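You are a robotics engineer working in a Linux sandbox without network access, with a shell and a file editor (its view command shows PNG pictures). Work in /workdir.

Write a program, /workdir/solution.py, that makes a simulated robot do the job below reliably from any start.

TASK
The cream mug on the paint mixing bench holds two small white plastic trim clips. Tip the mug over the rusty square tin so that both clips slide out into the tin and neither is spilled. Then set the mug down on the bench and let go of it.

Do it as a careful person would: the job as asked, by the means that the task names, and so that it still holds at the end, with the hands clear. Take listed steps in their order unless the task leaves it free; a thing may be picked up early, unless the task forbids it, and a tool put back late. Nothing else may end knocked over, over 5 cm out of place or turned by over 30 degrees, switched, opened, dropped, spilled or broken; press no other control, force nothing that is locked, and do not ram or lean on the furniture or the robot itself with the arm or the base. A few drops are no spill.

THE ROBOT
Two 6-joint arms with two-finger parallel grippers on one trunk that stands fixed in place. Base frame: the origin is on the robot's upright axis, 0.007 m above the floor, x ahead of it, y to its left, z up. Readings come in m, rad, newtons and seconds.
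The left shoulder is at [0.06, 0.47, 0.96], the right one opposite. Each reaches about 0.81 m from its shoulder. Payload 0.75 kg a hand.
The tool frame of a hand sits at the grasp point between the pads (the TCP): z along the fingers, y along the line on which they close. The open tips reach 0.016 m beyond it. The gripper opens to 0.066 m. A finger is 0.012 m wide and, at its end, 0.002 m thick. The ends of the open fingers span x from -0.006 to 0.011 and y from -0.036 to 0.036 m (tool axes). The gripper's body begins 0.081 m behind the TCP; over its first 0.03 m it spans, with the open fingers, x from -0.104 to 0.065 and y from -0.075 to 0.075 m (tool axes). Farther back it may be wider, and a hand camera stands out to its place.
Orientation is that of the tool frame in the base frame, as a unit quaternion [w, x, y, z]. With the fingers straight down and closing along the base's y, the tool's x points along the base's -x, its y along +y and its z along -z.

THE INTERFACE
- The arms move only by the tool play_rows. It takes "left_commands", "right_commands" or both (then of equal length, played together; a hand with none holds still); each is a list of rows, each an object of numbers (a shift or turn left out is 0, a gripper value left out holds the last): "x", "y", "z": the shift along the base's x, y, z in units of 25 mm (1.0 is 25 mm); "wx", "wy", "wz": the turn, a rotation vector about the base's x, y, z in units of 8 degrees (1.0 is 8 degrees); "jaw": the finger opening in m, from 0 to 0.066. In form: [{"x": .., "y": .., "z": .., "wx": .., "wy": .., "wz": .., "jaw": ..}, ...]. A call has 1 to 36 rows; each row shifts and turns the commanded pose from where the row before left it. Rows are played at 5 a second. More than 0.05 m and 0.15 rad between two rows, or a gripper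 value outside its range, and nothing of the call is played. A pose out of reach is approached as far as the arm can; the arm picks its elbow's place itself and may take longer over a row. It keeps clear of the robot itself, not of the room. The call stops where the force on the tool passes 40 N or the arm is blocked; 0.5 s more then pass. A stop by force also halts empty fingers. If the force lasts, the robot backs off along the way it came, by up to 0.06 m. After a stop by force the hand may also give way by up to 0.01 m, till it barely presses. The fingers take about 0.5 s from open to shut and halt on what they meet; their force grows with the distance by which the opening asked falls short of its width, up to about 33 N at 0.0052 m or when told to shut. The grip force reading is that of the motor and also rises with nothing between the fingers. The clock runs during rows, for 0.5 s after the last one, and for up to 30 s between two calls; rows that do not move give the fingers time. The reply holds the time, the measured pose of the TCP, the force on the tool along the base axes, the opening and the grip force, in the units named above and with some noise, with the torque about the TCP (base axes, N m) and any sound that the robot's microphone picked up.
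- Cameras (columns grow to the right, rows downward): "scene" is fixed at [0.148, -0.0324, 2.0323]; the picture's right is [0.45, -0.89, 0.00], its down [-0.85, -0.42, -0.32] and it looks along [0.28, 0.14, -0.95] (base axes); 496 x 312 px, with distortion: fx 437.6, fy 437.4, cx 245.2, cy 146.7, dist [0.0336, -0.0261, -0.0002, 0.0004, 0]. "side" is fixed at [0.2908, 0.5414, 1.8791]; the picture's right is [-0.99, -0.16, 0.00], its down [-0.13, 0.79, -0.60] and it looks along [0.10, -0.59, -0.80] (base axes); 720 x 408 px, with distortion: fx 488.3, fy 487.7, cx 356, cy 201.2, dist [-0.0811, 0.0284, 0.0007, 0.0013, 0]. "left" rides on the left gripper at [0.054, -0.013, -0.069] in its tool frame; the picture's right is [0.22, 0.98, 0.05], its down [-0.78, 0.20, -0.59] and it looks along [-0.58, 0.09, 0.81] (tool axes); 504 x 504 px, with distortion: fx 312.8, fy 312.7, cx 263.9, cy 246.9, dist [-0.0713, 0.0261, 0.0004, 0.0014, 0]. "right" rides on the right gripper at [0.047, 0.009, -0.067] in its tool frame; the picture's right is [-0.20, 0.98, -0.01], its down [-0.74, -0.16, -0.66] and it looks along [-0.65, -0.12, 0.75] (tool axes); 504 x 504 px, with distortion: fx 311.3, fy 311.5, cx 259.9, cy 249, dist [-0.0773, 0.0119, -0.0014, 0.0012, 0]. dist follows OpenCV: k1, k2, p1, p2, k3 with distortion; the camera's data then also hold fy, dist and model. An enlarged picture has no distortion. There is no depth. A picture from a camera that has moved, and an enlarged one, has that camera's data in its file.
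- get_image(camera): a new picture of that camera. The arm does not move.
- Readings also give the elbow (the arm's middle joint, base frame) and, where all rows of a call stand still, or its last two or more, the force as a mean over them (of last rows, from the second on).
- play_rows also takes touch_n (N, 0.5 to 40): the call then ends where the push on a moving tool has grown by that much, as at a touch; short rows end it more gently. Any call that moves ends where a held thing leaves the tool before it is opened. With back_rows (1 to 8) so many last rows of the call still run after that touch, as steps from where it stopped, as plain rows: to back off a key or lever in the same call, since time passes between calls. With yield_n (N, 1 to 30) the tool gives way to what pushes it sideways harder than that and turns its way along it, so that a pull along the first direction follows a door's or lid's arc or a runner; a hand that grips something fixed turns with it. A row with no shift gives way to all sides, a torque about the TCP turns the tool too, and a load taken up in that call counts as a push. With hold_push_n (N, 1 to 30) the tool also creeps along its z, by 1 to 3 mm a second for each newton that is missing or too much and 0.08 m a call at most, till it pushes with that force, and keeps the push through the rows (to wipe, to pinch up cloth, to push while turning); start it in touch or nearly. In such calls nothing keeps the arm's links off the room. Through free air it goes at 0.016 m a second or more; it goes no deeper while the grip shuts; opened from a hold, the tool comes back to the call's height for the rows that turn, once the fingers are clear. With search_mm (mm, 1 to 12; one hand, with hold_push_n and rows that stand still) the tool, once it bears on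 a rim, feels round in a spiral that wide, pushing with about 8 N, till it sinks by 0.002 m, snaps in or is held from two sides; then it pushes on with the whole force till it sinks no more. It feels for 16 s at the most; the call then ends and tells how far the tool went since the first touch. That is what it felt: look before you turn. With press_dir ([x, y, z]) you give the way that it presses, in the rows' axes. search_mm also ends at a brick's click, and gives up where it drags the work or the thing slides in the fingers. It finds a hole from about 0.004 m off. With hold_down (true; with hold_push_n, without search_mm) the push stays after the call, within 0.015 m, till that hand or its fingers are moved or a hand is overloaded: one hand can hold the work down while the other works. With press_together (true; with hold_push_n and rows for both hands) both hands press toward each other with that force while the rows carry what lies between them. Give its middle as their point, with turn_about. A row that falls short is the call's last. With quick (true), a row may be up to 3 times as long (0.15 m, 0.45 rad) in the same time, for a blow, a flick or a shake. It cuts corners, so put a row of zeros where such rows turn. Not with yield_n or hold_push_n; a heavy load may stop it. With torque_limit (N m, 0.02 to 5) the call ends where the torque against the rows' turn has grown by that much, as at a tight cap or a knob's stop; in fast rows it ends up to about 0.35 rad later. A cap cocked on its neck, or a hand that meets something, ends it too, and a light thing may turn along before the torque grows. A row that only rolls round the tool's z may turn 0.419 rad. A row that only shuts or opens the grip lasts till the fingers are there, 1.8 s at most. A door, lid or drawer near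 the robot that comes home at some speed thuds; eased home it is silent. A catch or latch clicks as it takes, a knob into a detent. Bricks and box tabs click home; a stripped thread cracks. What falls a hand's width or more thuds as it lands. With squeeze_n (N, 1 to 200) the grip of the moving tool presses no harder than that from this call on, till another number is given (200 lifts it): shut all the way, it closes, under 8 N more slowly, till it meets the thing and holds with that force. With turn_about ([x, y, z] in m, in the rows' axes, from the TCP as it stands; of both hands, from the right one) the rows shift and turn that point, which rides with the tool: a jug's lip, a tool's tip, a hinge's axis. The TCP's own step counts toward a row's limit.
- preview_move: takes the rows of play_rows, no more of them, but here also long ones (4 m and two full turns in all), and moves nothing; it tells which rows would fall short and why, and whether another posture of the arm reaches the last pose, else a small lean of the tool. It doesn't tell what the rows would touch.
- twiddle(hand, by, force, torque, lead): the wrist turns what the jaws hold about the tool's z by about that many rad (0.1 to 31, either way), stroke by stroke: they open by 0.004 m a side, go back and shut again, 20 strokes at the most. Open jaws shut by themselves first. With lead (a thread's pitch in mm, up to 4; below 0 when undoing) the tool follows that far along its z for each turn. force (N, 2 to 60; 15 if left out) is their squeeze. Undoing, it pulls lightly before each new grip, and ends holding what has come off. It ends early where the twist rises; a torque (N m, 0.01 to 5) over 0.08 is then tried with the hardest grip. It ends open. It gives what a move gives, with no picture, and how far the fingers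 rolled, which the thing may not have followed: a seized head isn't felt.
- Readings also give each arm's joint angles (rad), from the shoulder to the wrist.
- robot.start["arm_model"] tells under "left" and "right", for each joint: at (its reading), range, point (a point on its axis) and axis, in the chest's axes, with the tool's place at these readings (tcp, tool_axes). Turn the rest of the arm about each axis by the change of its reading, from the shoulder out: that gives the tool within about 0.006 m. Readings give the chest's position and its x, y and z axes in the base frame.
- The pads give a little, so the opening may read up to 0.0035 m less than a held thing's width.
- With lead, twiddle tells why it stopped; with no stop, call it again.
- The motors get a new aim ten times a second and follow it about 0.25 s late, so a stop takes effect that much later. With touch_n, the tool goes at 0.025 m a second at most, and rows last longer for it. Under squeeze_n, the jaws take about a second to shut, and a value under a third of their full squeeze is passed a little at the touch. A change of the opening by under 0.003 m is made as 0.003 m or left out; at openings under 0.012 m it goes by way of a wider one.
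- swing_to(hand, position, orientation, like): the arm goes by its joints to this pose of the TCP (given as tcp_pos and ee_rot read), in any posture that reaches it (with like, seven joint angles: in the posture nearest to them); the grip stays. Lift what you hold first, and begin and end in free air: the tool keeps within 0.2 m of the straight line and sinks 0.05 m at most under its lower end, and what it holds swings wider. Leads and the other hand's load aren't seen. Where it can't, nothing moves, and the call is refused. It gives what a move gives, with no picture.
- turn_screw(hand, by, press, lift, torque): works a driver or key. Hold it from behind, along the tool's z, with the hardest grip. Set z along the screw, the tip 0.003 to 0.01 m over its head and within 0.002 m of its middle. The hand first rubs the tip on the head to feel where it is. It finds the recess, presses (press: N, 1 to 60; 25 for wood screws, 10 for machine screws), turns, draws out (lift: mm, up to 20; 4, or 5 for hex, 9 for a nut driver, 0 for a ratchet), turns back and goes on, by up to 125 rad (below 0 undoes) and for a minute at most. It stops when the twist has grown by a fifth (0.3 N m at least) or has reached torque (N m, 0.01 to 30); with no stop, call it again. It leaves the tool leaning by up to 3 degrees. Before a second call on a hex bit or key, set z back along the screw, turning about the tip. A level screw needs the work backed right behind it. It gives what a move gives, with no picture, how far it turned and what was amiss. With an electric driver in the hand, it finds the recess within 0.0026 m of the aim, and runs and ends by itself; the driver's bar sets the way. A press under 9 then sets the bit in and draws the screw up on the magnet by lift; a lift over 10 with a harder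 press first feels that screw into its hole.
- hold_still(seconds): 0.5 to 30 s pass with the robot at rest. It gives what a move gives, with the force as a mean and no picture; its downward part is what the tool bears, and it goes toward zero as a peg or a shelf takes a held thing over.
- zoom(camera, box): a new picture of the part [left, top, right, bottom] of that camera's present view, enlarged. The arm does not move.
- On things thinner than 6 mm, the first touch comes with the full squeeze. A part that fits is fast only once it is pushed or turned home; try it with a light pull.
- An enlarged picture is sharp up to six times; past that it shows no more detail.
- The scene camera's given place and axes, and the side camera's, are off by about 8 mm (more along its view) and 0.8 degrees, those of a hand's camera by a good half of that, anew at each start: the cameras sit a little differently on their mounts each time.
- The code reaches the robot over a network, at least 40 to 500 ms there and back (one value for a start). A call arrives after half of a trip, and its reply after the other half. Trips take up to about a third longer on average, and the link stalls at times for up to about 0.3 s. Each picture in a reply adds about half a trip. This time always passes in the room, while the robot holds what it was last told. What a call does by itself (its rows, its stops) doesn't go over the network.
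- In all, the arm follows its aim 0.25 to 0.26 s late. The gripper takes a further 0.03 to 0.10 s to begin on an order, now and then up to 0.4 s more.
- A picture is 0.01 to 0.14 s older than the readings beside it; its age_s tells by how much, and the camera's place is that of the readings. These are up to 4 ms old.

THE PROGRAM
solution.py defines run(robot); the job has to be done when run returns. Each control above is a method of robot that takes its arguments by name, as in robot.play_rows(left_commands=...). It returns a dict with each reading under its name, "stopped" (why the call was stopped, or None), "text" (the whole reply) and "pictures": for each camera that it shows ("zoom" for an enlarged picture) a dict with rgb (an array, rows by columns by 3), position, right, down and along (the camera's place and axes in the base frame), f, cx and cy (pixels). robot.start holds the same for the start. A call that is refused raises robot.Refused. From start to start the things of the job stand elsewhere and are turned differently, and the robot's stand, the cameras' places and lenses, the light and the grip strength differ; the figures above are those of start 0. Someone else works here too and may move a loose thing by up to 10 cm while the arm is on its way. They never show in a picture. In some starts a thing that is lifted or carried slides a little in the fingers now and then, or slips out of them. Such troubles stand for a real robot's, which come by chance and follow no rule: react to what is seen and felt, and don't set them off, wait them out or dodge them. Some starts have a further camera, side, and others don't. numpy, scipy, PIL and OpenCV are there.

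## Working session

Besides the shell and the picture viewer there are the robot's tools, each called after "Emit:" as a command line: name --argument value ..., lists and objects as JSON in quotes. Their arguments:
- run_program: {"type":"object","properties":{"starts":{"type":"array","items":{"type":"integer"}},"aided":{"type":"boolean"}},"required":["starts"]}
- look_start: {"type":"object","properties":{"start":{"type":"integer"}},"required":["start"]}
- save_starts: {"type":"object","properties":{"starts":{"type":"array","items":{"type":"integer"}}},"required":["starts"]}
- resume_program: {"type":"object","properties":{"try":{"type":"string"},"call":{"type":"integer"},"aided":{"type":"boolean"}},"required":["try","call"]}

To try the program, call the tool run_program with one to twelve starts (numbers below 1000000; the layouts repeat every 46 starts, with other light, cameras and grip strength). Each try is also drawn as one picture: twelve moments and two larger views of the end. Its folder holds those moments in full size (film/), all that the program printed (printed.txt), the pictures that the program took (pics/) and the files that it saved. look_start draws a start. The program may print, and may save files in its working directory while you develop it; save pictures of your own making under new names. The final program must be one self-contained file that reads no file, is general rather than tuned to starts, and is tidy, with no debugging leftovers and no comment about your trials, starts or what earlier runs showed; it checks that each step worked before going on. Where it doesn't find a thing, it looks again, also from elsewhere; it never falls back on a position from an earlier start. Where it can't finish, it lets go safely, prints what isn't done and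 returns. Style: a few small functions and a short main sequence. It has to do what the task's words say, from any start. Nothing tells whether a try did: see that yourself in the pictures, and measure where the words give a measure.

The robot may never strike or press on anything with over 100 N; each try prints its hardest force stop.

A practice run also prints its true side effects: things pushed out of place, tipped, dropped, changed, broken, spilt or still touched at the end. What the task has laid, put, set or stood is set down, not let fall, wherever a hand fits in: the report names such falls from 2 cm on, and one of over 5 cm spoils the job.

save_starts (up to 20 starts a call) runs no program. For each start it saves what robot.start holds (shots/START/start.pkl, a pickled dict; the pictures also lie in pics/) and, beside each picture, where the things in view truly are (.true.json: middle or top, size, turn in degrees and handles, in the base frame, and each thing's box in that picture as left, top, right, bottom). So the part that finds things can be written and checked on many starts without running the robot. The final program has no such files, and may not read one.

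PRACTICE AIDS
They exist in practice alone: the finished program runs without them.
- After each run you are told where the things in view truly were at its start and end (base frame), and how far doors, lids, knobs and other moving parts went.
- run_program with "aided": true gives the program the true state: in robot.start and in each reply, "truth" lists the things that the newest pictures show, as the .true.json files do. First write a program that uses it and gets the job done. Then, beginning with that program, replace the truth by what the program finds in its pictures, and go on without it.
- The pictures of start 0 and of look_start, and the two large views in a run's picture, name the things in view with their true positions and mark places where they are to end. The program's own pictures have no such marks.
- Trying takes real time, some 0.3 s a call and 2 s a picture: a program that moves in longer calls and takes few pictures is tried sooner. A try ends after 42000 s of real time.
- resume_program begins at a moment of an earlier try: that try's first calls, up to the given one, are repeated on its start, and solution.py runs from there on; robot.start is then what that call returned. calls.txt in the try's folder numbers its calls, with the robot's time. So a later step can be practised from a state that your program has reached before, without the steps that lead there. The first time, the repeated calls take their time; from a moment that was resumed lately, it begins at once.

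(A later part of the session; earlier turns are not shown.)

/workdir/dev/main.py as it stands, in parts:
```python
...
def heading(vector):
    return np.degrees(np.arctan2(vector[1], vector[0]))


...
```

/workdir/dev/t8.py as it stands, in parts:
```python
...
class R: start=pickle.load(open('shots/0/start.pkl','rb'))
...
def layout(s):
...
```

```bash
cd /workdir && for f in dbg ov exp3 exp4 exp5 t8 tile; do echo "=== $f"; cat dev/$f.py; done; python3 dev/ov.py view/a.png 3 012_start18:1,2,3,4,5; cat runs/012_start18/printed.txt | head -60; ls runs/012_start18 runs/012_start18/film
```

```text
=== dbg


# ---- practice logging
import pickle as _pk, time as _time, traceback as _tb
np.set_printoptions(precision=1, suppress=True, linewidth=250)
_LOG = open('log.txt', 'w'); _DATA = []
def _say(*a): print(*a, file=_LOG, flush=True)
def _six(T): return ' '.join('%.1f' % v for v in np.r_[T[:3, 3] * 1000, Rotation.from_matrix(T[:3, :3]).as_euler('ZYX', degrees=True)])
def _thing(r, n): return next((t for t in r.get('truth', []) if t['name'] == n), None)
_fit = fit
def fit(view, thing, guesses, spread, *a, **k):
    s, p = _fit(view, thing, guesses, spread, *a, **k)
    who = _tb.extract_stack()[-2].name
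    _say('  fit', len(_DATA), who, thing.name, '%.2f' % s, _six(p), '| off', _six(inv(guesses[0]) @ p))
    pic = dict(view.picture); pic['rgb'] = cv2.imencode('.png', np.asarray(pic['rgb']))[1]
    _DATA.append(dict(who=who, thing=thing.name, pic=pic, pose=view.pose, free=np.packbits(view.free > 0), guesses=guesses, spread=spread, k=k, score=s, found=p))
    return s, p
_play = Arm.play
def _played(self, rows):
    try: return _play(self, rows)
    finally:
        r = self.reply; m = _thing(r, 'mug')
        who = [f.name for f in _tb.extract_stack() if f.name not in ('_played', 'shift', 'move')][-1]
        _say(r['time'], self.side[0], who, len(rows), _six(self.pose), 'w %.1f/%.0f F %.0f st %.3f' % (self.opening * 1000, r[self.side + '_gripper_force'], norm(r[self.side + '_contact_force']), self.stretch([self.pose]*2)),
             (m['centre'], m['yaw'], m['tilt']) if m else '', 'STOP ' + r['stopped'][:110] if r['stopped'] else '', *[l for l in r['text'].split('\n') if 'sound' in l or 'heard' in l])
Arm.play = _played
_run = run
def run(robot):
    try: _run(robot)
    finally: _pk.dump(_DATA, open('data.pkl', 'wb'))
=== ov
"""python3 dev/ov.py out.png ncols rundir:idx ...   overlay of logged fits"""
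import sys,pickle,cv2,numpy as np
sys.path.insert(0,'dev')
from main import *
_c={}
def load(run,i):
    if run not in _c: _c[run]=pickle.load(open(f'runs/{run}/data.pkl','rb'))
    d=_c[run][i]; pic=dict(d['pic']); pic['rgb']=cv2.imdecode(pic['rgb'],1)
    v=View(pic); v.pose=d['pose']; v.free=np.unpackbits(d['free'])[:v.light.size].reshape(v.light.shape).astype(np.float32)
    return v,d
def draw(v,thing,pose,text='',size=600,gain=1.0):
    im=np.clip(v.picture['rgb'][...,::-1].astype(np.float32)*gain,0,255).astype(np.uint8); k=size/max(im.shape[:2])
    im=cv2.resize(im,None,fx=k,fy=k,interpolation=cv2.INTER_CUBIC); out=np.zeros((size,size,3),np.uint8); out[:im.shape[0],:im.shape[1]]=im[:size,:size]
    if thing is not None:
        pts,_=thing.outline((inv(pose)@v.pose)[:3,3])
        for p in v.pixels(place(pose,pts)): cv2.circle(out,(int((p.real+.5)*k),int((p.imag+.5)*k)),1,(0,0,255),-1)
    cv2.putText(out,text,(4,16),0,0.5,(0,255,255),1); return out
def grid(ims,n):
    ims=ims+[np.zeros_like(ims[0])]*(-len(ims)%n); return np.vstack([np.hstack(ims[i:i+n]) for i in range(0,len(ims),n)])
if __name__=='__main__':
    ims=[]; n=int(sys.argv[2])
    for a in sys.argv[3:]:
        run,ids=a.split(':')
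        for i in ids.split(','):
            v,d=load(run,int(i)); ims.append(draw(v,{'mug':MUG,'tin':TIN}.get(d['thing']),d['found'],f"{run}:{i} {d['who']} {d['score']:.2f}",size=min(600,1600//n)))
    cv2.imwrite(sys.argv[1],grid(ims,n))
=== exp3

def run(robot):
    global GRIP, GRIP_PITCH
    arms={s:Arm(robot,s) for s in('left','right')}; eyes=Eyes(robot,arms); a=arms['right']
    mug,tin=eyes.find([MUG,TIN]); out=open('res.txt','w'); rng=np.random.default_rng(int(mug[0,3]*1e6)); home=None
    a.move(approach(a,mug,0)[0]); a.find_own_fingers()
    mug=locate(a.view(),MUG,mug,(20,20,12,3,3,5))
    a.move(approach(a,mug,0)[1],0.005); a.find_own_fingers()
    mug=locate(a.view(),MUG,mug,(15,15,8,2,2,5))
    for n in range(9):
        GRIP_PITCH=rng.choice([26,30,36]); GRIP=(rng.uniform(0.017,0.021),rng.uniform(-0.003,0.002))
        for _ in range(20):
            skew=rng.choice([0,0,0,10,-10,15,-15])
            if strain(a,mug,skew,tin,mug)-(skew/80)**2<0.92: break
        a.move(approach(a,mug,skew)[1],0.005,0.5)
        for step,tol in((2,0.003),(3,0.0015),(3,0.001)):
            mug=locate(a.view(),MUG,mug,(8,8,6,2,2,5))
            if mug is None: print('lost',file=out,flush=True); return
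            a.move(approach(a,mug,skew)[step],tol,0.5)
        if home is None: home=mug
        a.held=inv(a.pose)@mug; line=f'{GRIP_PITCH} {70-GRIP[0]*1000:.1f} {65+GRIP[1]*1000:.1f} {skew}: at {_six(inv(a.held))}'
        a.jaw(0)
        def chk(tag):
            nonlocal line
            ok=a.holds_firmly()
            line+=f' | {tag} {int(ok)} w{a.opening*1000:.1f} '+' '.join('%.0f'%float(x) for x in _six(inv(a.held)).split())
        U=frame(a.pose[:3,3]+0.15*UP,heading(a.pose[:3,0]),12)
        d,t=gap(a.pose,U)
        for i in range(8): a.shift(d/8,t/8,0.5)
        a.move(U); chk('up')
        if a.held[0,2]<0.05:
            a.move(U@frame(roll=-75)); chk('roll'); a.move(U)
        print(line,'F',a.reply['right_gripper_force'],file=out,flush=True)
        D=home@inv(a.held); p=-np.degrees(np.arcsin(D[2,0]))
        D=home@frame(HANDLE_BAR,pitch=max(14-p,0))@inv(frame(HANDLE_BAR))@inv(a.held)
        a.move(raised(D,0.03),0.005,0.5); _say('goal',_six(D))
        for i in range(25):
            z=a.pose[2,3]; a.shift(-0.004*UP)
            if a.pose[2,3]<D[2,3]+0.012 and z-a.pose[2,3]<0.0012: break
        held,a.held=a.held,None
        a.jaw(0.066); mug=home; a.shift(-0.06*a.pose[:3,0],pace=0.5)
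=== exp4

def run(robot):
    a=Arm(robot,'right'); out=open('res.txt','w')
    def truth():
        m=_thing(a.reply,'mug') or _thing(robot.get_image(camera='scene'),'mug'); return m
    for n in range(10):
        m=truth()
        if m['tilt']>5: print('tipped',file=out); return
        mug=frame((*m['centre'][:2],m['foot_top_z'][0]),m['yaw']+180)@frame((0.019,0,0))
        def G(z): return mug@frame((0,-0.037,z),pitch=80)
        a.move(mug@frame((-0.08,-0.02,0.17),pitch=75),0.01)
        if n==0: a.find_own_fingers()
        mug=fit(a.view(),MUG,[mug]*3,(15,15,8,3,3,5))[1]
        a.move(G(0.14),0.004); a.move(G(0.075),0.004,0.5); a.jaw(0)
        z0=a.pose[2,3]; line=''
        for d in [0.03*UP]*5+[np.array([0,s*0.04,0]) for s in (1,1,-1,-1)]+[0*UP]*3+[-0.03*UP]*4:
            a.shift(d,pace=0.5); m=truth()
            line+=' %d:%d/%d/%.0f/%.0f'%((a.pose[2,3]-z0)*1000,(a.pose[2,3]-m['centre'][2])*1000,m['tilt'],a.opening*1000,a.reply['right_gripper_force'])
            if a.reply['stopped']: line+=' STOP '+a.reply['stopped'][30:70]; break
        print(line,file=out,flush=True)
        if not a.reply['stopped']:
            for i in range(20):
                if truth()['foot_top_z'][0]<_thing(robot.start,'mug')['foot_top_z'][0]+0.002: break
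                a.shift(-0.005*UP)
        a.jaw(0.066); a.shift(0.08*UP)
=== exp5

def run(robot):
    a=Arm(robot,'right'); out=open('res.txt','w')
    def truth(): return _thing(a.reply,'mug') or _thing(robot.get_image(camera='side'),'mug') or dict(tilt=-1)
    m=truth(); rng=np.random.default_rng(int(a.pose[0,3]*1e6)+SEED)
    for n in range(6):
        m=truth()
        if m['tilt']>5: print('tipped',file=out); return
        mug=frame((*m['centre'][:2],m['foot_top_z'][0]),m['yaw']+180)@frame((0.019,0,0))
        yaw=heading(mug[:3,3]-a.shoulder)-30; P=rng.choice([55,60,65]); D=rng.choice([10,16,22])
        c,s=np.cos(np.radians(P)),np.sin(np.radians(P)); tA=16.7*c+7.6*s; tB=16.7*c-2.3*s-(D+16.7*s+2.3*c)/np.tan(np.radians(P-19.6))
        rad=(np.sqrt(34.4**2-(tA-tB)**2/4)+39)/2; t0=-(tA+tB)/2
        def G(up): return mug@frame(yaw=yaw-heading(mug[:3,0]))@frame((t0/1000,rad/1000,0.095-D/1000+up),pitch=P,roll=180)
        if n==0:
            a.move(G(0.13)@frame(roll=90),0.03)
        a.move(G(0.1),0.01)
        if n==0: a.find_own_fingers()
        mug=fit(a.view(),MUG,[mug]*4,(15,15,8,3,3,5))[1]
        a.move(G(0.055),0.003); a.jaw(0.045)
        mug=fit(a.view(),MUG,[mug]*3,(4,4,4,2,2,3))[1]
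        a.move(G(0),0.002,0.5); a.held=inv(a.pose)@mug; a.jaw(0); g=a.pose; h0=a.held
        line=f'P{P} D{D} chord {tA-tB:.0f} w{a.opening*1000:.1f} F{a.reply["right_gripper_force"]:.0f}'
        def chk(tag):
            nonlocal line
            sc,mm=fit(a.view(),MUG,[a.pose@a.held]*3,(4,4,4,7,7,7),(0,0,0.08)); a.held=inv(a.pose)@mm; u=a.held[:3,2]
            line+=' | %s %.2f D%.0f al%.0f side%.0f w%.0f T%d'%(tag,sc,95-inv(a.held)[2,3]*1000,np.degrees(np.arctan2(-u[2],-u[0])),np.degrees(np.arcsin(u[1])),a.opening*1000,truth()['tilt'])
        try:
            a.move(raised(g,0.07)); chk('up')
            def H(p,r): return frame(g[:3,3]+0.15*UP,yaw,p,r)
            a.move(H(25,180),0.03); a.move(H(10,-100),0.03); line+=' T%d'%truth()['tilt']
            for p,r in ([(3,-70),(0,-58),(-3,-45),(-6,-30),(-10,-15)] if n==0 else [(-10,-15)]):
                a.move(H(p,r),0.03,0.7)
                if n==0:
                    a.play([{}]*2); t=robot.get_image(camera='right')
                    line+=' T%d:%d'%(truth()['tilt'],sum(x['name']=='trim clip' and x['centre'][2]>0.95 for x in t['truth']))
            chk('inv'); a.move(H(10,-100),0.03); a.move(H(25,180),0.03); a.move(raised(g,0.09),0.02); chk('back')
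            R=mug@inv(a.held); a.move(raised(R,0.025),0.006,0.5)
            for i in range(25):
                z=a.pose[2,3]; a.shift(-0.004*UP)
                if a.pose[2,3]<R[2,3]+0.012 and z-a.pose[2,3]<0.0012 or a.pose[2,3]<R[2,3]-0.008: break
        except Trouble as e: line+=' TROUBLE %s z=%.0f roll=%s'%(e,(a.pose[2,3]-g[2,3])*1000,_six(a.pose).split()[-1])
        print(line,file=out,flush=True)
        a.held=None; a.jaw(0.05); a.shift(0.08*UP); a.jaw(0.066)
SEED=0
=== t8
import sys,json,glob,pickle,time; sys.path.insert(0,'dev')
from main import *
class R: start=pickle.load(open('shots/0/start.pkl','rb'))
arms=[Arm(R,s) for s in ('right','left')]
def layout(s):
    th={}
    for f in glob.glob(f'shots/{s}/pics/*.true.json'):
        d=json.load(open(f)); d=d if isinstance(d,list) else d.get('things',d)
        for t in d: th[(t['name'],tuple(t.get('centre',t.get('top',[]))))]=t
    m=[t for t in th.values() if t['name']=='mug']; n=[t for t in th.values() if t['name']=='rusty brush tin']
    if not(m and n): return None
    m,n=m[0],n[0]; z=m['foot_top_z'][0]
    return frame((*m['centre'][:2],z),m['yaw']+180)@frame((0.019,0,0)),frame((*n['centre'][:2],z),n['yaw']),list(th.values())
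if __name__=='__main__':
  for s in range(20):
    L=layout(s)
    if not L: continue
    mug,tin,th=L; t=time.time(); o=''
    for a in arms:
        c,_,sk=best_grip([a],mug,tin); P=approach(a,mug,sk); Q=lifting(a,P[-1]); w=way_to_pour(a,Q[-1],inv(P[3])@mug,tin)
        o+=' | %s %.3f skew %3d grip %.3f pour %.3f off %3.0f'%(a.side[0],c,sk,a.stretch([a.home]+P+Q),w[0],w[1]-heading(tin[:3,3]-a.shoulder))
    print('%2d'%s,o,'%.1fs'%(time.time()-t))
=== tile
import sys,cv2,numpy as np
def tile(ims,nc,W,H,labels=None):
    out=[]
    for i,im in enumerate(ims):
        k=min(W/im.shape[1],H/im.shape[0]); r=cv2.resize(im,None,fx=k,fy=k,interpolation=cv2.INTER_AREA if k<1 else cv2.INTER_CUBIC)[:H,:W]
        t=np.zeros((H,W,3),np.uint8); t[:r.shape[0],:r.shape[1]]=r
        if labels: cv2.putText(t,str(labels[i]),(4,14),0,0.45,(0,255,255),1)
        out.append(t)
    while len(out)%nc: out.append(np.zeros((H,W,3),np.uint8))
    return np.vstack([np.hstack(out[i:i+nc]) for i in range(0,len(out),nc)])
if __name__=='__main__':
    out,nc,W,H=sys.argv[1],*map(int,sys.argv[2:5]); fs=sys.argv[5:]
    cv2.imwrite(out,tile([cv2.imread(f) for f in fs],nc,W,H,[f.replace('runs/','').replace('pics/','')[:-4] for f in fs]))
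runs/012_start18:
calls.txt
data.pkl
film
film.png
log.txt
pics
printed.txt
res.txt
solution.py

runs/012_start18/film:
00_0s.png
01_7s.png
02_13s.png
03_19s.png
04_24s.png
05_31s.png
06_41s.png
07_49s.png
08_54s.png
09_60s.png
10_66s.png
11_68s.png
```

View /workdir/view/a.png

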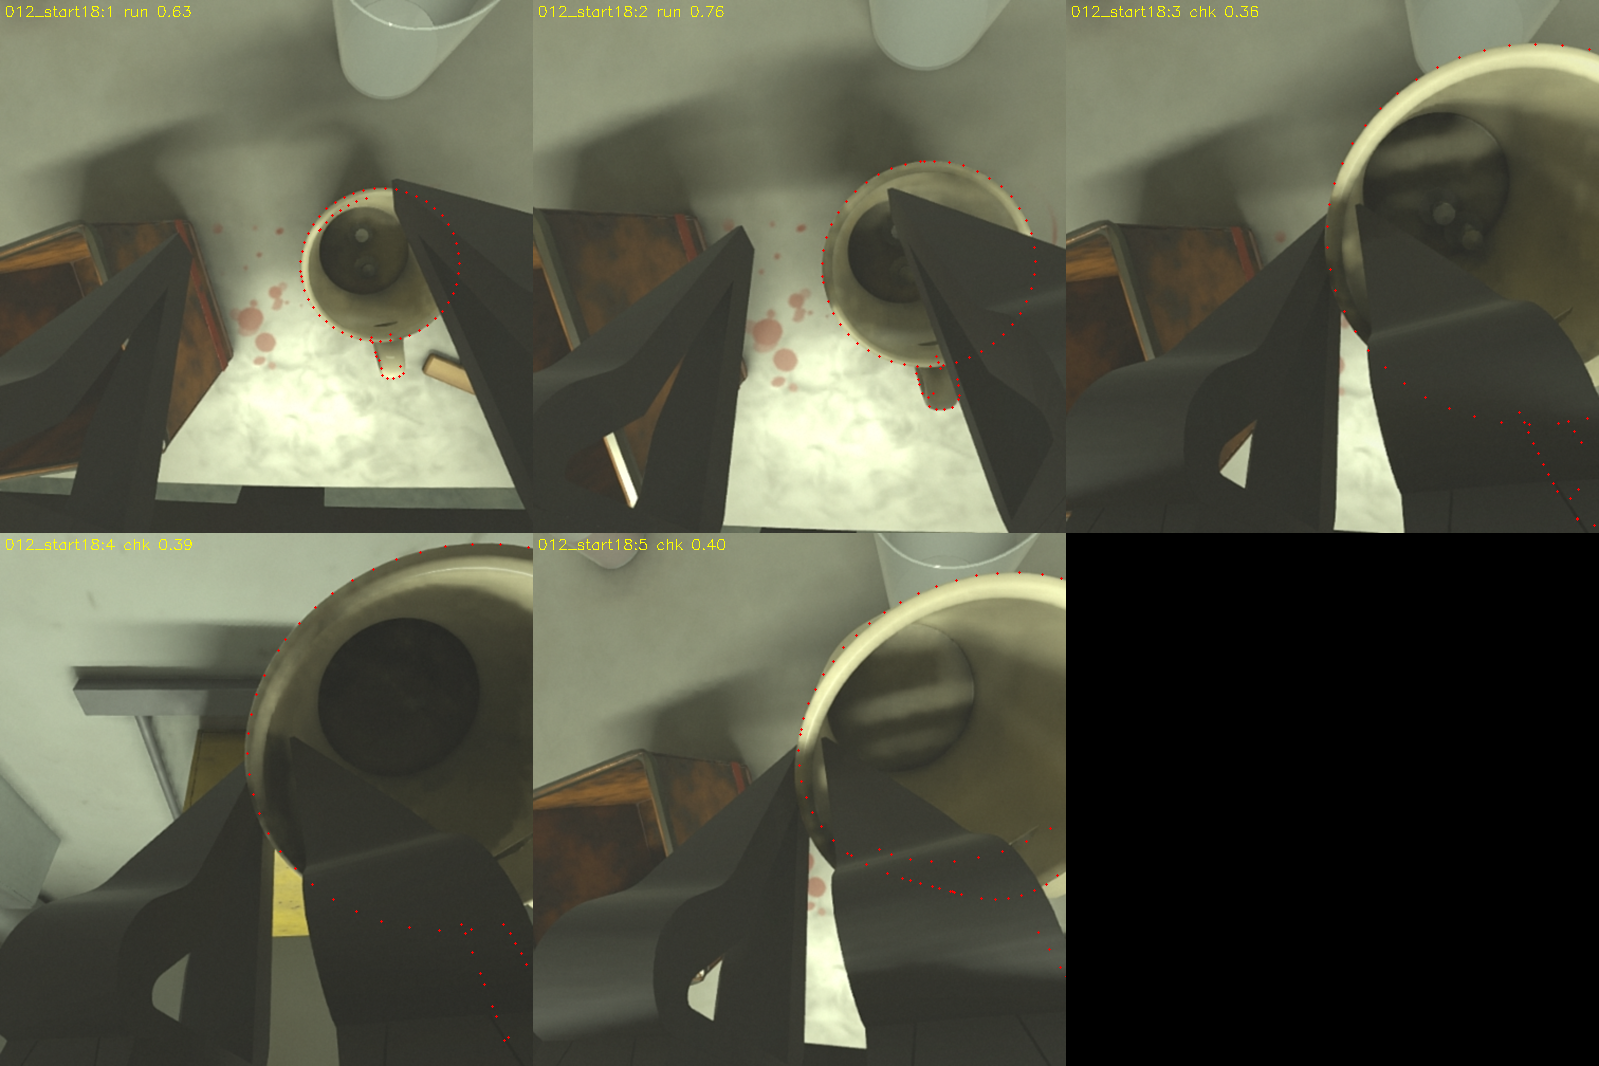

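```bash
cd /workdir && for r in 009_start14 009_start17 010_start14 010_start17 011_start14 011_start17 012_start14 012_start17 012_start18; do echo "== $r"; cut -c1-330 runs/$r/res.txt; done
```

```text
== 009_start14
25 51.4 59.7 10: at -51.2 3.2 58.8 10.2 24.8 0.1 | up 1 w8.6 -55 1 62 5 21 2 | roll 1 w8.4 -54 0 62 5 21 1 F 32.7
25 55.8 58.9 20: at -55.8 4.8 58.5 20.0 25.6 0.2 | up 1 w9.6 -58 3 59 17 22 2 | roll 0 w9.0 -56 -2 66 -3 -17 -1 F 33.3
25 51.4 68.0 0: at -51.4 0.4 67.3 -0.3 25.4 -1.2 | up 1 w8.8 -53 -0 69 -0 26 -0 | roll 1 w8.6 -53 -0 69 0 24 -0 F 33.6
32 53.9 67.0 0: at -54.0 0.4 67.1 -1.1 33.0 -2.1 | up 0 w10.0 -57 -0 74 -1 15 -0 | roll 0 w10.0 -57 -0 73 -1 15 -0 F 33.3
== 009_start17
25 57.4 65.4 20: at -58.1 4.3 65.2 20.6 24.9 0.6 | up 1 w9.6 -60 0 67 6 19 2 | roll 0 w9.6 -56 -2 68 -6 -3 -3 F 28.0
25 53.2 54.3 -10: at -53.9 -2.5 54.7 -9.5 25.0 1.1 | up 0 w9.1 -58 -2 60 -4 5 -0 | roll 0 w9.1 -57 -2 60 -4 4 -0 F 27.7
25 57.9 57.5 20: at -57.9 4.4 57.9 20.2 25.1 0.2 | up 0 w9.4 -56 0 65 5 -13 2 F 28.0
18 58.9 61.8 20: at -59.3 3.3 61.3 20.5 15.9 1.1 | up 0 w9.2 -56 0 64 5 -11 2 F 27.9
25 54.3 58.6 0: at -54.2 0.5 57.8 0.5 25.4 0.6 | up 0 w12.1 -63 -0 74 0 -2 0 | roll 0 w12.0 -63 -1 76 -0 -2 -3 F 27.8
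25 57.7 64.7 -20: at -58.1 -4.7 65.3 -19.6 25.1 0.3 | up 0 w12.1 -63 -1 75 0 -5 -2 F 28.3
32 56.1 62.8 0: at -56.0 -0.2 62.6 0.1 31.7 0.4 | up 1 w8.9 -56 -1 65 -2 25 -1 | roll 1 w8.9 -55 -1 64 -4 24 -2 F 28.2
18 51.1 62.7 20: at -51.6 6.6 62.0 20.0 18.6 0.0 | up 1 w9.2 -58 0 65 6 19 2 | roll 0 w9.0 -54 -1 68 0 -6 2 F 28.2
32 58.0 55.5 20: at -58.6 4.0 54.6 19.7 33.3 -0.4 | up 0 w9.2 -59 4 55 20 33 -0 | roll 0 w9.4 -56 -2 69 -5 -21 -3 F 28.8
== 010_start14
26 49.2 64.0 10: at -49.5 3.5 63.8 11.0 24.9 1.9 | up 0 w9.0 -50 4 64 11 25 2 | roll 0 w9.0 -50 4 64 11 25 2 F 33.3
lost
== 010_start17
26 52.2 66.1 15: at -52.5 4.9 66.7 15.3 24.6 1.2 | up 0 w13.8 -52 5 67 15 25 1 | roll 0 w13.7 -52 5 67 15 25 1 F 28.2
lost
== 011_start14
 18:34/2/4/33 48:34/2/4/34 83:34/1/4/33 112:34/1/4/33 143:34/1/4/33 141:34/2/4/32 136:29/1/4/33 123:35/3/4/33 127:41/3/4/32 127:41/3/4/33 127:41/3/4/33 127:41/3/4/33 96:40/3/4/33 67:41/3/4/33 38:41/3/4/33 11:40/3/4/33
 18:35/2/4/34 42:36/3/4/33 75:35/2/4/33 114:35/1/4/33 143:35/1/4/33 142:35/2/4/33 140:38/2/4/33 127:36/3/4/33 126:35/3/4/33 126:35/3/4/32 126:35/3/4/33 126:35/3/4/33 95:36/3/4/33 66:37/3/4/33 37:36/3/4/33 12:36/3/4/33
 17:35/2/4/34 45:36/2/4/33 75:36/2/4/33 114:36/1/4/33 144:36/1/4/33 144:36/2/4/34 140:39/2/4/33 126:36/2/4/33 127:36/2/4/33 127:36/2/4/33 127:36/2/4/33 127:36/2/4/33 98:36/2/4/33 67:36/2/4/34 38:36/2/4/32 12:36/2/4/33
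 16:48/5/4/33 42:48/5/4/33 74:48/5/4/33 111:48/5/4/33 141:48/5/4/33 141:48/5/4/33 141:48/3/4/33 126:47/4/4/33 127:47/4/4/33 126:47/4/4/33 126:47/4/4/32 126:47/4/4/33 96:47/4/4/33 67:46/3/4/34 37:47/3/4/33 12:46/3/4/33
 16:37/2/4/34 42:37/2/4/33 73:40/2/4/32 113:39/2/4/33 142:40/2/4/33 141:40/2/4/33 139:41/3/4/33 125:41/3/4/33 126:41/3/4/33 126:40/3/4/33 126:40/3/4/33 126:40/3/4/33 96:40/3/4/33 67:40/3/4/33 37:41/3/4/33 10:40/2/4/34
 18:40/2/4/32 43:52/17/9/4 80:118/0/0/24 STOP  the held thing left the tool; the comma
 17:36/2/4/32 41:39/3/4/33 70:40/3/4/33 105:39/2/4/33 143:39/3/4/33 143:40/3/4/33 142:40/3/4/34 126:40/3/4/33 128:39/3/4/33 127:40/3/4/33 127:40/3/4/33 127:40/3/4/33 98:40/3/4/33 68:45/3/4/33 40:45/3/4/33 15:45/3/4/33
 17:41/2/4/33 44:40/3/4/33 79:41/2/4/33 118:40/2/4/33 149:40/1/4/33 148:41/2/4/33 145:44/3/4/33 131:41/3/4/33 132:41/3/4/33 132:41/3/4/32 132:41/3/4/33 132:41/3/4/33 103:42/3/4/32 73:41/3/4/33 43:41/3/4/33 16:42/3/4/33
 18:39/2/4/33 43:39/2/4/33 77:115/0/0/26 STOP  the held thing left the tool; the comma
 17:33/1/4/33 42:41/2/4/33 72:41/2/4/34 106:41/2/4/33 145:41/2/4/33 145:40/2/4/33 145:41/2/4/33 129:41/3/4/33 131:41/2/4/33 131:41/2/4/33 131:41/2/4/33 131:41/2/4/33 101:41/2/4/33 71:41/2/4/33 41:40/2/4/33 18:41/2/4/33
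== 011_start17
 29:36/0/4/28 67:36/1/4/28 97:36/1/4/28 107:36/1/4/28 110:36/1/4/28 109:35/1/4/28 110:35/1/4/28 89:36/1/4/28 91:37/1/4/27 91:37/1/4/28 91:37/1/4/28 91:37/1/4/28 61:37/1/4/28 32:36/1/4/28 5:36/1/4/28 0:36/0/4/28
 15:30/1/4/28 43:30/2/4/28 73:30/2/4/28 113:31/1/4/28 144:30/1/4/28 143:30/1/4/28 141:29/1/4/28 122:30/3/4/28 124:33/2/4/28 123:33/2/4/28 123:33/2/4/28 123:33/2/4/28 93:38/3/4/28 64:38/3/4/28 37:39/3/4/29 10:38/3/4/28
 17:26/2/4/28 42:26/2/4/28 71:26/2/4/28 107:25/2/4/28 145:28/2/4/29 144:28/2/4/28 143:28/2/4/28 124:30/4/4/28 127:30/4/4/28 126:30/4/4/28 126:30/4/4/28 126:30/4/4/28 97:30/4/4/28 67:30/4/4/28 40:30/4/4/28 15:30/4/4/28
 18:30/1/4/28 47:30/1/4/28 79:31/1/4/28 117:30/1/4/28 152:30/2/4/28 151:31/2/4/28 149:31/2/4/28 128:31/0/4/28 132:31/0/4/28 131:31/0/4/28 131:31/0/4/28 131:31/0/4/28 102:31/0/4/28 72:31/0/4/28 42:31/0/4/28 16:31/1/4/28
 18:34/8/7/3 41:36/1/4/28 71:36/1/4/28 109:42/4/4/28 147:42/5/4/28 147:41/4/4/28 146:42/4/4/28 128:41/4/4/28 128:42/3/4/29 128:42/3/4/28 128:42/3/4/28 128:42/3/4/28 99:41/3/4/28 69:41/3/4/28 42:46/4/4/28 24:47/4/4/28
 16:24/2/4/28 42:24/2/4/28 72:24/2/4/28 105:24/2/4/28 146:24/2/4/28 146:24/2/4/28 146:25/2/4/28 126:28/4/4/28 128:28/4/4/28 128:28/4/4/28 128:28/4/4/28 128:28/4/4/28 97:28/4/4/29 70:28/4/4/28 40:30/5/4/28 17:38/6/4/28
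 16:42/2/7/0 39:42/2/4/28 72:42/2/4/28 107:42/2/4/28 143:43/2/4/28 143:43/2/4/28 143:42/2/4/28 123:42/3/4/28 125:42/2/4/28 125:42/2/4/28 125:42/2/4/28 125:42/2/4/28 96:42/2/4/28 65:42/2/4/28 36:42/2/4/28 14:42/1/4/28
 14:31/2/4/28 40:65/13/8/1 72:62/5/4/29 108:62/5/4/28 142:61/5/4/28 142:62/5/4/28 147:195/89/0/22 STOP  the held thing left the tool; the comma
tipped
== 012_start14
P60 D10 chord 39 w8.4 F33 TROUBLE the mug slipped out of the fingers z=47 roll=171.4
P60 D22 chord 53 w8.4 F34 | up 0.49 D25 al34 side7 w7 T8 T77 | inv 0.22 D24 al48 side12 w7 T114 | back 0.29 D24 al51 side7 w6 T18
tipped
== 012_start17
P60 D10 chord 39 w7.7 F27 | up 0.30 D13 al26 side12 w6 T11 T69 T88:2 T94:2 T102:1 T108:1 T117:0 | inv 0.28 D10 al43 side7 w5 T117 | back 0.42 D5 al41 side5 w5 T16
P55 D10 chord 43 w7.2 F20 | up 0.09 D5 al33 side-4 w6 T7 T70 | inv 0.23 D6 al35 side-8 w5 T109 TROUBLE the mug slipped out of the fingers z=98 roll=179.2
== 012_start18
P55 D22 chord 60 w17.8 F19 | up 0.36 D15 al47 side-3 w7 T18 T77 T86:2 T92:2 T99:1 T107:1 T114:0 | inv 0.39 D14 al54 side-11 w7 T114 | back 0.40 D3 al65 side-16 w6 T28
tipped
```

```bash
cd /workdir && cat > dev/t10.py <<'E'
import sys; sys.path.insert(0,'dev')
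from t8 import *
for s in range(20):
    L=layout(s)
    if not L: continue
    mug,tin,th=L; R,Lf=arms
    seen={}
    for t in th:
        if 'centre' in t and t['name'] not in('mug','trim clip') and 'size' in t:
            p=(inv(mug)@np.r_[t['centre'],1])[:3]
            if norm(p[:2])<0.3 and p[2]>0: seen[t['name'][:12]+'%d'%(p[0]*100)]='%s(%d,%d,h%d)'%(t['name'][:10],p[0]*1000,p[1]*1000,(t['foot_top_z'][1]-mug[2,3])*1000)
    print('%2d mug %.2f %.2f yaw %3.0f dR %.2f bR %2.0f dL %.2f | tin dR %.2f dL %.2f'%(s,*mug[:2,3],heading(mug[:3,0]),norm((mug[:3,3]-R.shoulder)[:2]),heading(mug[:3,3]-R.shoulder),norm((mug[:3,3]-Lf.shoulder)[:2]),norm((tin[:3,3]-R.shoulder)[:2]),norm((tin[:3,3]-Lf.shoulder)[:2])),*seen.values())
E
python3 dev/t10.py
```

```text
 0 mug 0.50 0.00 yaw  -6 dR 0.65 bR 47 dL 0.64 | tin dR 0.76 dL 0.52 rusty brus(-39,152,h125) stirring s(-153,-168,h8)
 1 mug 0.55 -0.21 yaw  21 dR 0.56 bR 28 dL 0.84 | tin dR 0.62 dL 0.60 rusty brus(-14,247,h124) stirring s(-169,-104,h8)
 2 mug 0.56 -0.02 yaw -15 dR 0.67 bR 42 dL 0.70 | tin dR 0.92 dL 0.51 stirring s(-76,-223,h8)
 3 mug 0.63 -0.07 yaw  22 dR 0.70 bR 35 dL 0.79 | tin dR 0.70 dL 0.62 rusty brus(-54,162,h124) stirring s(-182,-150,h8)
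 5 mug 0.41 -0.10 yaw  -7 dR 0.51 bR 47 dL 0.67 | tin dR 0.63 dL 0.48 rusty brus(-79,177,h125) stirring s(-41,-159,h8)
 6 mug 0.54 -0.11 yaw  -3 dR 0.60 bR 36 dL 0.76 | tin dR 0.77 dL 0.53 rusty brus(-62,277,h124) stirring s(-144,-234,h8)
 7 mug 0.44 -0.17 yaw   4 dR 0.49 bR 38 dL 0.74 | tin dR 0.63 dL 0.62 rusty brus(37,171,h125) stirring s(-99,-123,h8)
 8 mug 0.56 -0.10 yaw  -9 dR 0.62 bR 37 dL 0.76 | tin dR 0.80 dL 0.61 rusty brus(-23,236,h124) stirring s(-82,-154,h8)
 9 mug 0.47 -0.12 yaw -16 dR 0.54 bR 40 dL 0.72 | tin dR 0.66 dL 0.58 rusty brus(-60,161,h124) stirring s(-87,-161,h8) mixing cup(181,-164,h110)
10 mug 0.48 -0.07 yaw   8 dR 0.58 bR 44 dL 0.68 | tin dR 0.68 dL 0.55 rusty brus(-7,151,h124) stirring s(-101,-228,h8) mixing cup(46,-283,h109)
11 mug 0.41 -0.16 yaw  -7 dR 0.47 bR 42 dL 0.72 | tin dR 0.64 dL 0.60 rusty brus(27,191,h124) stirring s(-48,-184,h8)
12 mug 0.49 -0.11 yaw  -5 dR 0.56 bR 40 dL 0.72 | tin dR 0.82 dL 0.58 stirring s(-42,-144,h8)
13 mug 0.59 0.00 yaw  -1 dR 0.71 bR 42 dL 0.71 | tin dR 0.85 dL 0.59 rusty brus(-7,198,h125)
14 mug 0.48 -0.14 yaw  -8 dR 0.53 bR 38 dL 0.75 | tin dR 0.66 dL 0.50 rusty brus(-120,232,h124) stirring s(-48,-187,h8) mixing cup(120,-168,h109)
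15 mug 0.66 -0.15 yaw  10 dR 0.68 bR 28 dL 0.86 | tin dR 0.83 dL 0.60 stirring s(-147,-145,h8)
16 mug 0.61 -0.10 yaw -14 dR 0.67 bR 34 dL 0.79 | tin dR 0.72 dL 0.63 rusty brus(-102,136,h125) stirring s(-40,-202,h8)
17 mug 0.51 -0.12 yaw   5 dR 0.57 bR 38 dL 0.74 | tin dR 0.70 dL 0.48 rusty brus(-77,258,h125) stirring s(-132,-124,h8)
18 mug 0.52 -0.17 yaw   6 dR 0.55 bR 34 dL 0.78 | tin dR 0.65 dL 0.62 rusty brus(-14,191,h125) stirring s(-154,-116,h8)
19 mug 0.50 0.03 yaw  -6 dR 0.67 bR 49 dL 0.62 | tin dR 0.77 dL 0.53 rusty brus(-21,133,h125) masking ta(-185,225,h105) stirring s(-112,-216,h8)
```

```bash
cd /workdir && grep -rhi -E "sound|heard|thud|click" runs/*/log.txt runs/*/printed.txt runs/*/calls.txt | cut -c1-300 | head -30; echo; cat dev/exp1.py; grep -v "^  fit" runs/010_start14/log.txt | cut -c1-200 | sed -n 8,50p
```

```text
244.6 r run 4 525.3 -208.6 1100.4 -0.6 79.7 -12.2 w 0.0/22 F 7 st 0.999 ([0.466, -0.168, 0.905], -146.0, 89) STOP stopped in row 4 (right hand): the held thing left the tool; the commanded pose is now the measured one heard: thud
53.8 r run 18 508.3 -95.6 1118.9 5.7 -8.3 -15.1 w 6.6/27 F 6 st 0.749 ([0.544, -0.062, 1.13], 119.0, 114)  heard: thud
34.4 r run 2 510.3 -88.2 1111.8 7.7 -3.2 -45.0 w 5.4/20 F 3 st 0.756 ([0.533, -0.035, 1.093], 123.0, 102)  heard: thud, thud
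35.8 r run 4 511.2 -89.2 1111.4 7.9 -5.5 -30.1 w 5.4/20 F 5 st 0.751 ([0.533, -0.034, 1.107], 129.0, 108)  heard: thud
38.2 r run 4 510.3 -88.6 1111.6 7.9 -9.9 -14.8 w 5.4/20 F 3 st 0.746 ([0.531, -0.036, 1.123], 141.0, 117)  heard: thud
36.7 r run 2 526.1 -137.0 1106.2 3.1 -2.8 -45.0 w 7.0/14 F 5 st 0.727 ([0.547, -0.084, 1.083], 112.0, 99)  heard: thud, thud
41.9 r run 2 524.1 -135.2 1105.3 3.2 -10.2 -15.1 w 7.0/14 F 2 st 0.717 ([0.542, -0.076, 1.111], 122.0, 114)  heard: thud


def run(robot):
    arms={s:Arm(robot,s) for s in('left','right')}; eyes=Eyes(robot,arms); a=arms['right']
    mug,tin=eyes.find([MUG,TIN]); home=None; out=open('res.txt','w')
    a.move(approach(mug,0)[0]); a.find_own_fingers()
    s,mug=fit(a.view(),MUG,[mug]*4,(20,20,12,3,3,5))
    a.move(approach(mug,0)[1],0.005); a.find_own_fingers()
    for pitch,r,z,skew in[(25,57,62,0),(25,57,58,0),(25,57,54,0),(25,57,66,0),(25,57,62,12),(25,57,62,25),(25,57,62,-12),(25,61,62,0),(35,55,62,0),(35,55,66,0),(15,58,59,0),(25,61,66,0),(25,57,70,0)]:
        for back,tol in((0.06,0.005),(0.027,0.003),(0,0.0015),(0,0.0015)):
            s,mug=fit(a.view(),MUG,[mug]*3,(8,8,6,2,2,8))
            if s<0.4: return
            G=mug@frame((-0.07,0,0),skew)@frame((0.07-r/1000-back,0,z/1000+back*0.3),pitch=pitch)
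            if back or norm(gap(a.pose,G)[0])>0.0015: a.move(G,tol,0.4)
        if home is None: home=mug
        held=inv(a.pose)@mug; line=f'{pitch} {r} {z} {skew}: at {_six(inv(held))}'
        a.jaw(0); w=a.opening
        def chk(tag):
            nonlocal held,line
            s,m=fit(a.view(),MUG,[a.pose@held]*2,(4,3,4,3,10,8),pivot=(-0.07,0,0.065)); held=inv(a.pose)@m
            line+=f' | {tag} {s:.2f} w{a.opening*1000:.1f} '+' '.join('%.0f'%float(x) for x in _six(inv(held)).split())
        U=frame(0.1*UP)@a.pose; a.move(U,pace=0.5); chk('up'); line+=f" T{_thing(a.reply,'mug')['tilt']}"
        if _thing(a.reply,'mug')['tilt']<20:
            a.move(U@frame(roll=-70)); chk('roll'); a.move(U)
        print(line,'F',a.reply['right_gripper_force'],file=out,flush=True)
        D=home@inv(held); a.move(frame(0.03*UP)@D,0.004); a.move(frame(0.005*UP)@D,0.003,0.3); a.shift(-0.012*UP,pace=0.2)
        a.jaw(0.066); mug=a.pose@held; a.move(a.pose@frame((-0.05,0,0)))
20.8 r run 3 421.0 -112.2 944.2 6.0 24.4 -4.3 w 66.0/0 F 14 st 0.642 ([0.466, -0.142, 0.926], 172.0, 0) 
21.7 r run 1 421.7 -112.2 943.7 5.6 24.5 -4.6 w 66.0/0 F 13 st 0.645 ([0.466, -0.142, 0.926], 172.0, 0) 
22.6 r run 1 422.3 -112.8 944.1 5.6 24.5 -4.8 w 66.0/0 F 11 st 0.644 ([0.466, -0.142, 0.926], 172.0, 0) 
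23.6 r run 1 422.4 -112.9 944.1 5.5 24.6 -5.0 w 66.0/0 F 4 st 0.645 ([0.466, -0.142, 0.926], 172.0, 0) 
24.5 r run 1 422.3 -113.2 943.8 5.4 24.7 -5.4 w 66.0/0 F 7 st 0.645 ([0.466, -0.142, 0.926], 172.0, 0) 
25.5 r run 1 422.3 -113.5 942.9 5.3 24.9 -5.6 w 66.0/0 F 6 st 0.645 ([0.466, -0.142, 0.926], 172.0, 0) 
26.4 r run 1 422.4 -113.5 943.0 5.1 25.2 -5.8 w 66.0/0 F 7 st 0.647 ([0.466, -0.142, 0.926], 172.0, 0) 
27.4 r run 1 422.4 -113.4 943.1 5.0 25.3 -6.1 w 66.0/0 F 8 st 0.648 ([0.466, -0.142, 0.926], 172.0, 0) 
28.3 r run 1 421.9 -113.6 945.1 5.0 25.3 -6.1 w 66.0/0 F 8 st 0.648 ([0.466, -0.142, 0.926], 172.0, 0) 
30.2 r run 1 422.7 -112.4 948.3 6.1 23.5 -5.0 w 66.0/0 F 14 st 0.642 ([0.467, -0.142, 0.926], 173.0, 0) 
31.2 r run 1 423.8 -115.4 946.4 6.2 23.1 -4.9 w 66.0/0 F 14 st 0.637 ([0.467, -0.142, 0.926], 173.0, 0) 
32.3 r run 1 424.2 -115.4 946.7 6.3 23.0 -4.7 w 66.0/0 F 10 st 0.636 ([0.467, -0.142, 0.926], 173.0, 0) 
33.3 r run 1 424.0 -115.7 946.2 6.4 22.9 -4.5 w 66.0/0 F 10 st 0.635 ([0.467, -0.142, 0.926], 173.0, 0) 
34.2 r run 1 423.4 -116.1 945.7 6.5 22.8 -4.2 w 66.0/0 F 7 st 0.633 ([0.467, -0.142, 0.926], 173.0, 0) 
35.1 r run 1 422.6 -115.3 946.0 6.6 22.8 -4.1 w 66.0/0 F 3 st 0.634 ([0.467, -0.142, 0.926], 173.0, 0) 
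36.1 r run 1 422.7 -114.7 946.6 6.7 22.5 -3.8 w 66.0/0 F 5 st 0.634 ([0.467, -0.142, 0.926], 173.0, 0) 
37.0 r run 1 422.8 -114.5 946.8 6.8 22.3 -3.7 w 66.0/0 F 5 st 0.633 ([0.467, -0.142, 0.926], 173.0, 0) 
38.0 r run 1 422.6 -115.0 945.5 7.0 22.3 -3.5 w 66.0/0 F 6 st 0.631 ([0.467, -0.142, 0.926], 173.0, 0) 
38.9 r run 1 423.3 -115.5 943.9 6.9 22.3 -3.6 w 66.0/0 F 5 st 0.631 ([0.467, -0.142, 0.926], 173.0, 0) 
41.5 r jaw 8 423.7 -116.8 943.2 6.8 22.3 -3.5 w 8.8/33 F 4 st 0.630 ([0.474, -0.139, 0.926], 177.0, 1) 
42.6 r run 2 423.9 -117.7 943.5 6.4 22.1 -4.4 w 8.8/33 F 14 st 0.630 ([0.474, -0.14, 0.926], 177.0, 1) 
43.8 r run 2 423.1 -119.7 954.3 6.0 21.7 -5.0 w 8.8/33 F 13 st 0.630 ([0.473, -0.142, 0.937], 177.0, 2) 
44.9 r run 2 424.1 -119.9 971.7 6.0 20.6 -4.4 w 8.8/33 F 13 st 0.634 ([0.475, -0.142, 0.954], 177.0, 2) 
46.0 r run 2 425.0 -118.6 991.2 6.2 19.4 -4.0 w 8.8/33 F 12 st 0.640 ([0.476, -0.14, 0.974], 177.0, 3) 
47.2 r run 2 425.6 -116.8 1010.3 6.0 17.9 -3.5 w 13.4/1 F 11 st 0.649 ([0.421, -0.138, 0.966], -5.0, 93) 
48.3 r run 2 426.4 -115.9 1029.4 6.2 16.5 -3.1 w 9.0/33 F 12 st 0.656 ([0.433, -0.137, 0.983], 168.0, 82) 
49.5 r run 2 426.0 -114.8 1047.5 6.3 15.4 -2.5 w 9.0/34 F 12 st 0.664 ([0.433, -0.135, 1.001], 174.0, 81) 
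50.6 r run 2 426.9 -114.9 1066.1 6.1 13.9 -2.0 w 9.0/33 F 11 st 0.672 ([0.435, -0.134, 1.019], 178.0, 80) 
51.8 r run 2 424.9 -116.4 1092.4 6.8 12.1 -0.3 w 9.0/33 F 11 st 0.678 ([0.434, -0.134, 1.044], -173.0, 78) 
55.3 r run 11 422.0 -114.5 1096.6 8.8 14.4 -73.5 w 9.0/33 F 11 st 0.680 ([0.442, -0.171, 1.077], 117.0, 95) 
58.9 r run 11 423.0 -121.9 1109.4 4.5 11.8 -0.5 w 8.8/32 F 15 st 0.690 ([0.433, -0.135, 1.061], -158.0, 77) 
60.1 r run 2 424.1 -116.3 1097.8 4.4 11.8 0.5 w 8.8/33 F 4 st 0.690 ([0.434, -0.129, 1.05], -156.0, 77) 
62.8 r run 10 422.1 -115.8 981.0 7.1 21.1 -3.1 w 8.8/33 F 6 st 0.638 ([0.426, -0.133, 0.937], -147.0, 86) 
64.0 r run 2 425.6 -115.8 979.6 7.2 20.4 -2.8 w 8.8/33 F 9 st 0.638 ([0.428, -0.133, 0.936], -132.0, 88) 
64.9 r run 1 426.6 -115.6 978.6 7.1 19.9 -2.5 w 8.8/33 F 15 st 0.638 ([0.428, -0.133, 0.935], -125.0, 88) 
65.8 r run 1 426.6 -116.1 978.5 7.0 19.3 -2.0 w 8.8/33 F 19 st 0.637 ([0.428, -0.133, 0.935], -121.0, 88) 
66.8 r run 1 425.5 -116.9 978.8 7.0 18.7 -1.7 w 8.8/33 F 22 st 0.633 ([0.427, -0.134, 0.936], -124.0, 88) 
68.1 r run 3 423.1 -116.4 974.7 6.5 21.6 -4.3 w 8.4/32 F 16 st 0.639 ([0.425, -0.133, 0.935], -108.0, 89) 
goal 423.3 -115.5 943.9 6.9 22.3 -3.6
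69.1 r run 1 423.0 -116.2 974.7 6.6 21.7 -4.4 w 8.0/33 F 20 st 0.640 ([0.425, -0.132, 0.935], -108.0, 89) 
70.0 r run 1 423.1 -115.6 974.2 6.6 21.6 -3.8 w 8.0/33 F 23 st 0.640 ([0.425, -0.132, 0.935], -110.0, 89) 
71.0 r run 1 423.0 -113.8 974.0 6.9 21.3 -3.1 w 8.0/33 F 25 st 0.640 ([0.425, -0.131, 0.935], -117.0, 89) 
71.9 r run 1 422.9 -112.3 973.9 7.2 21.0 -3.1 w 8.0/33 F 29 st 0.641 ([0.425, -0.131, 0.935], -125.0, 89) 
```

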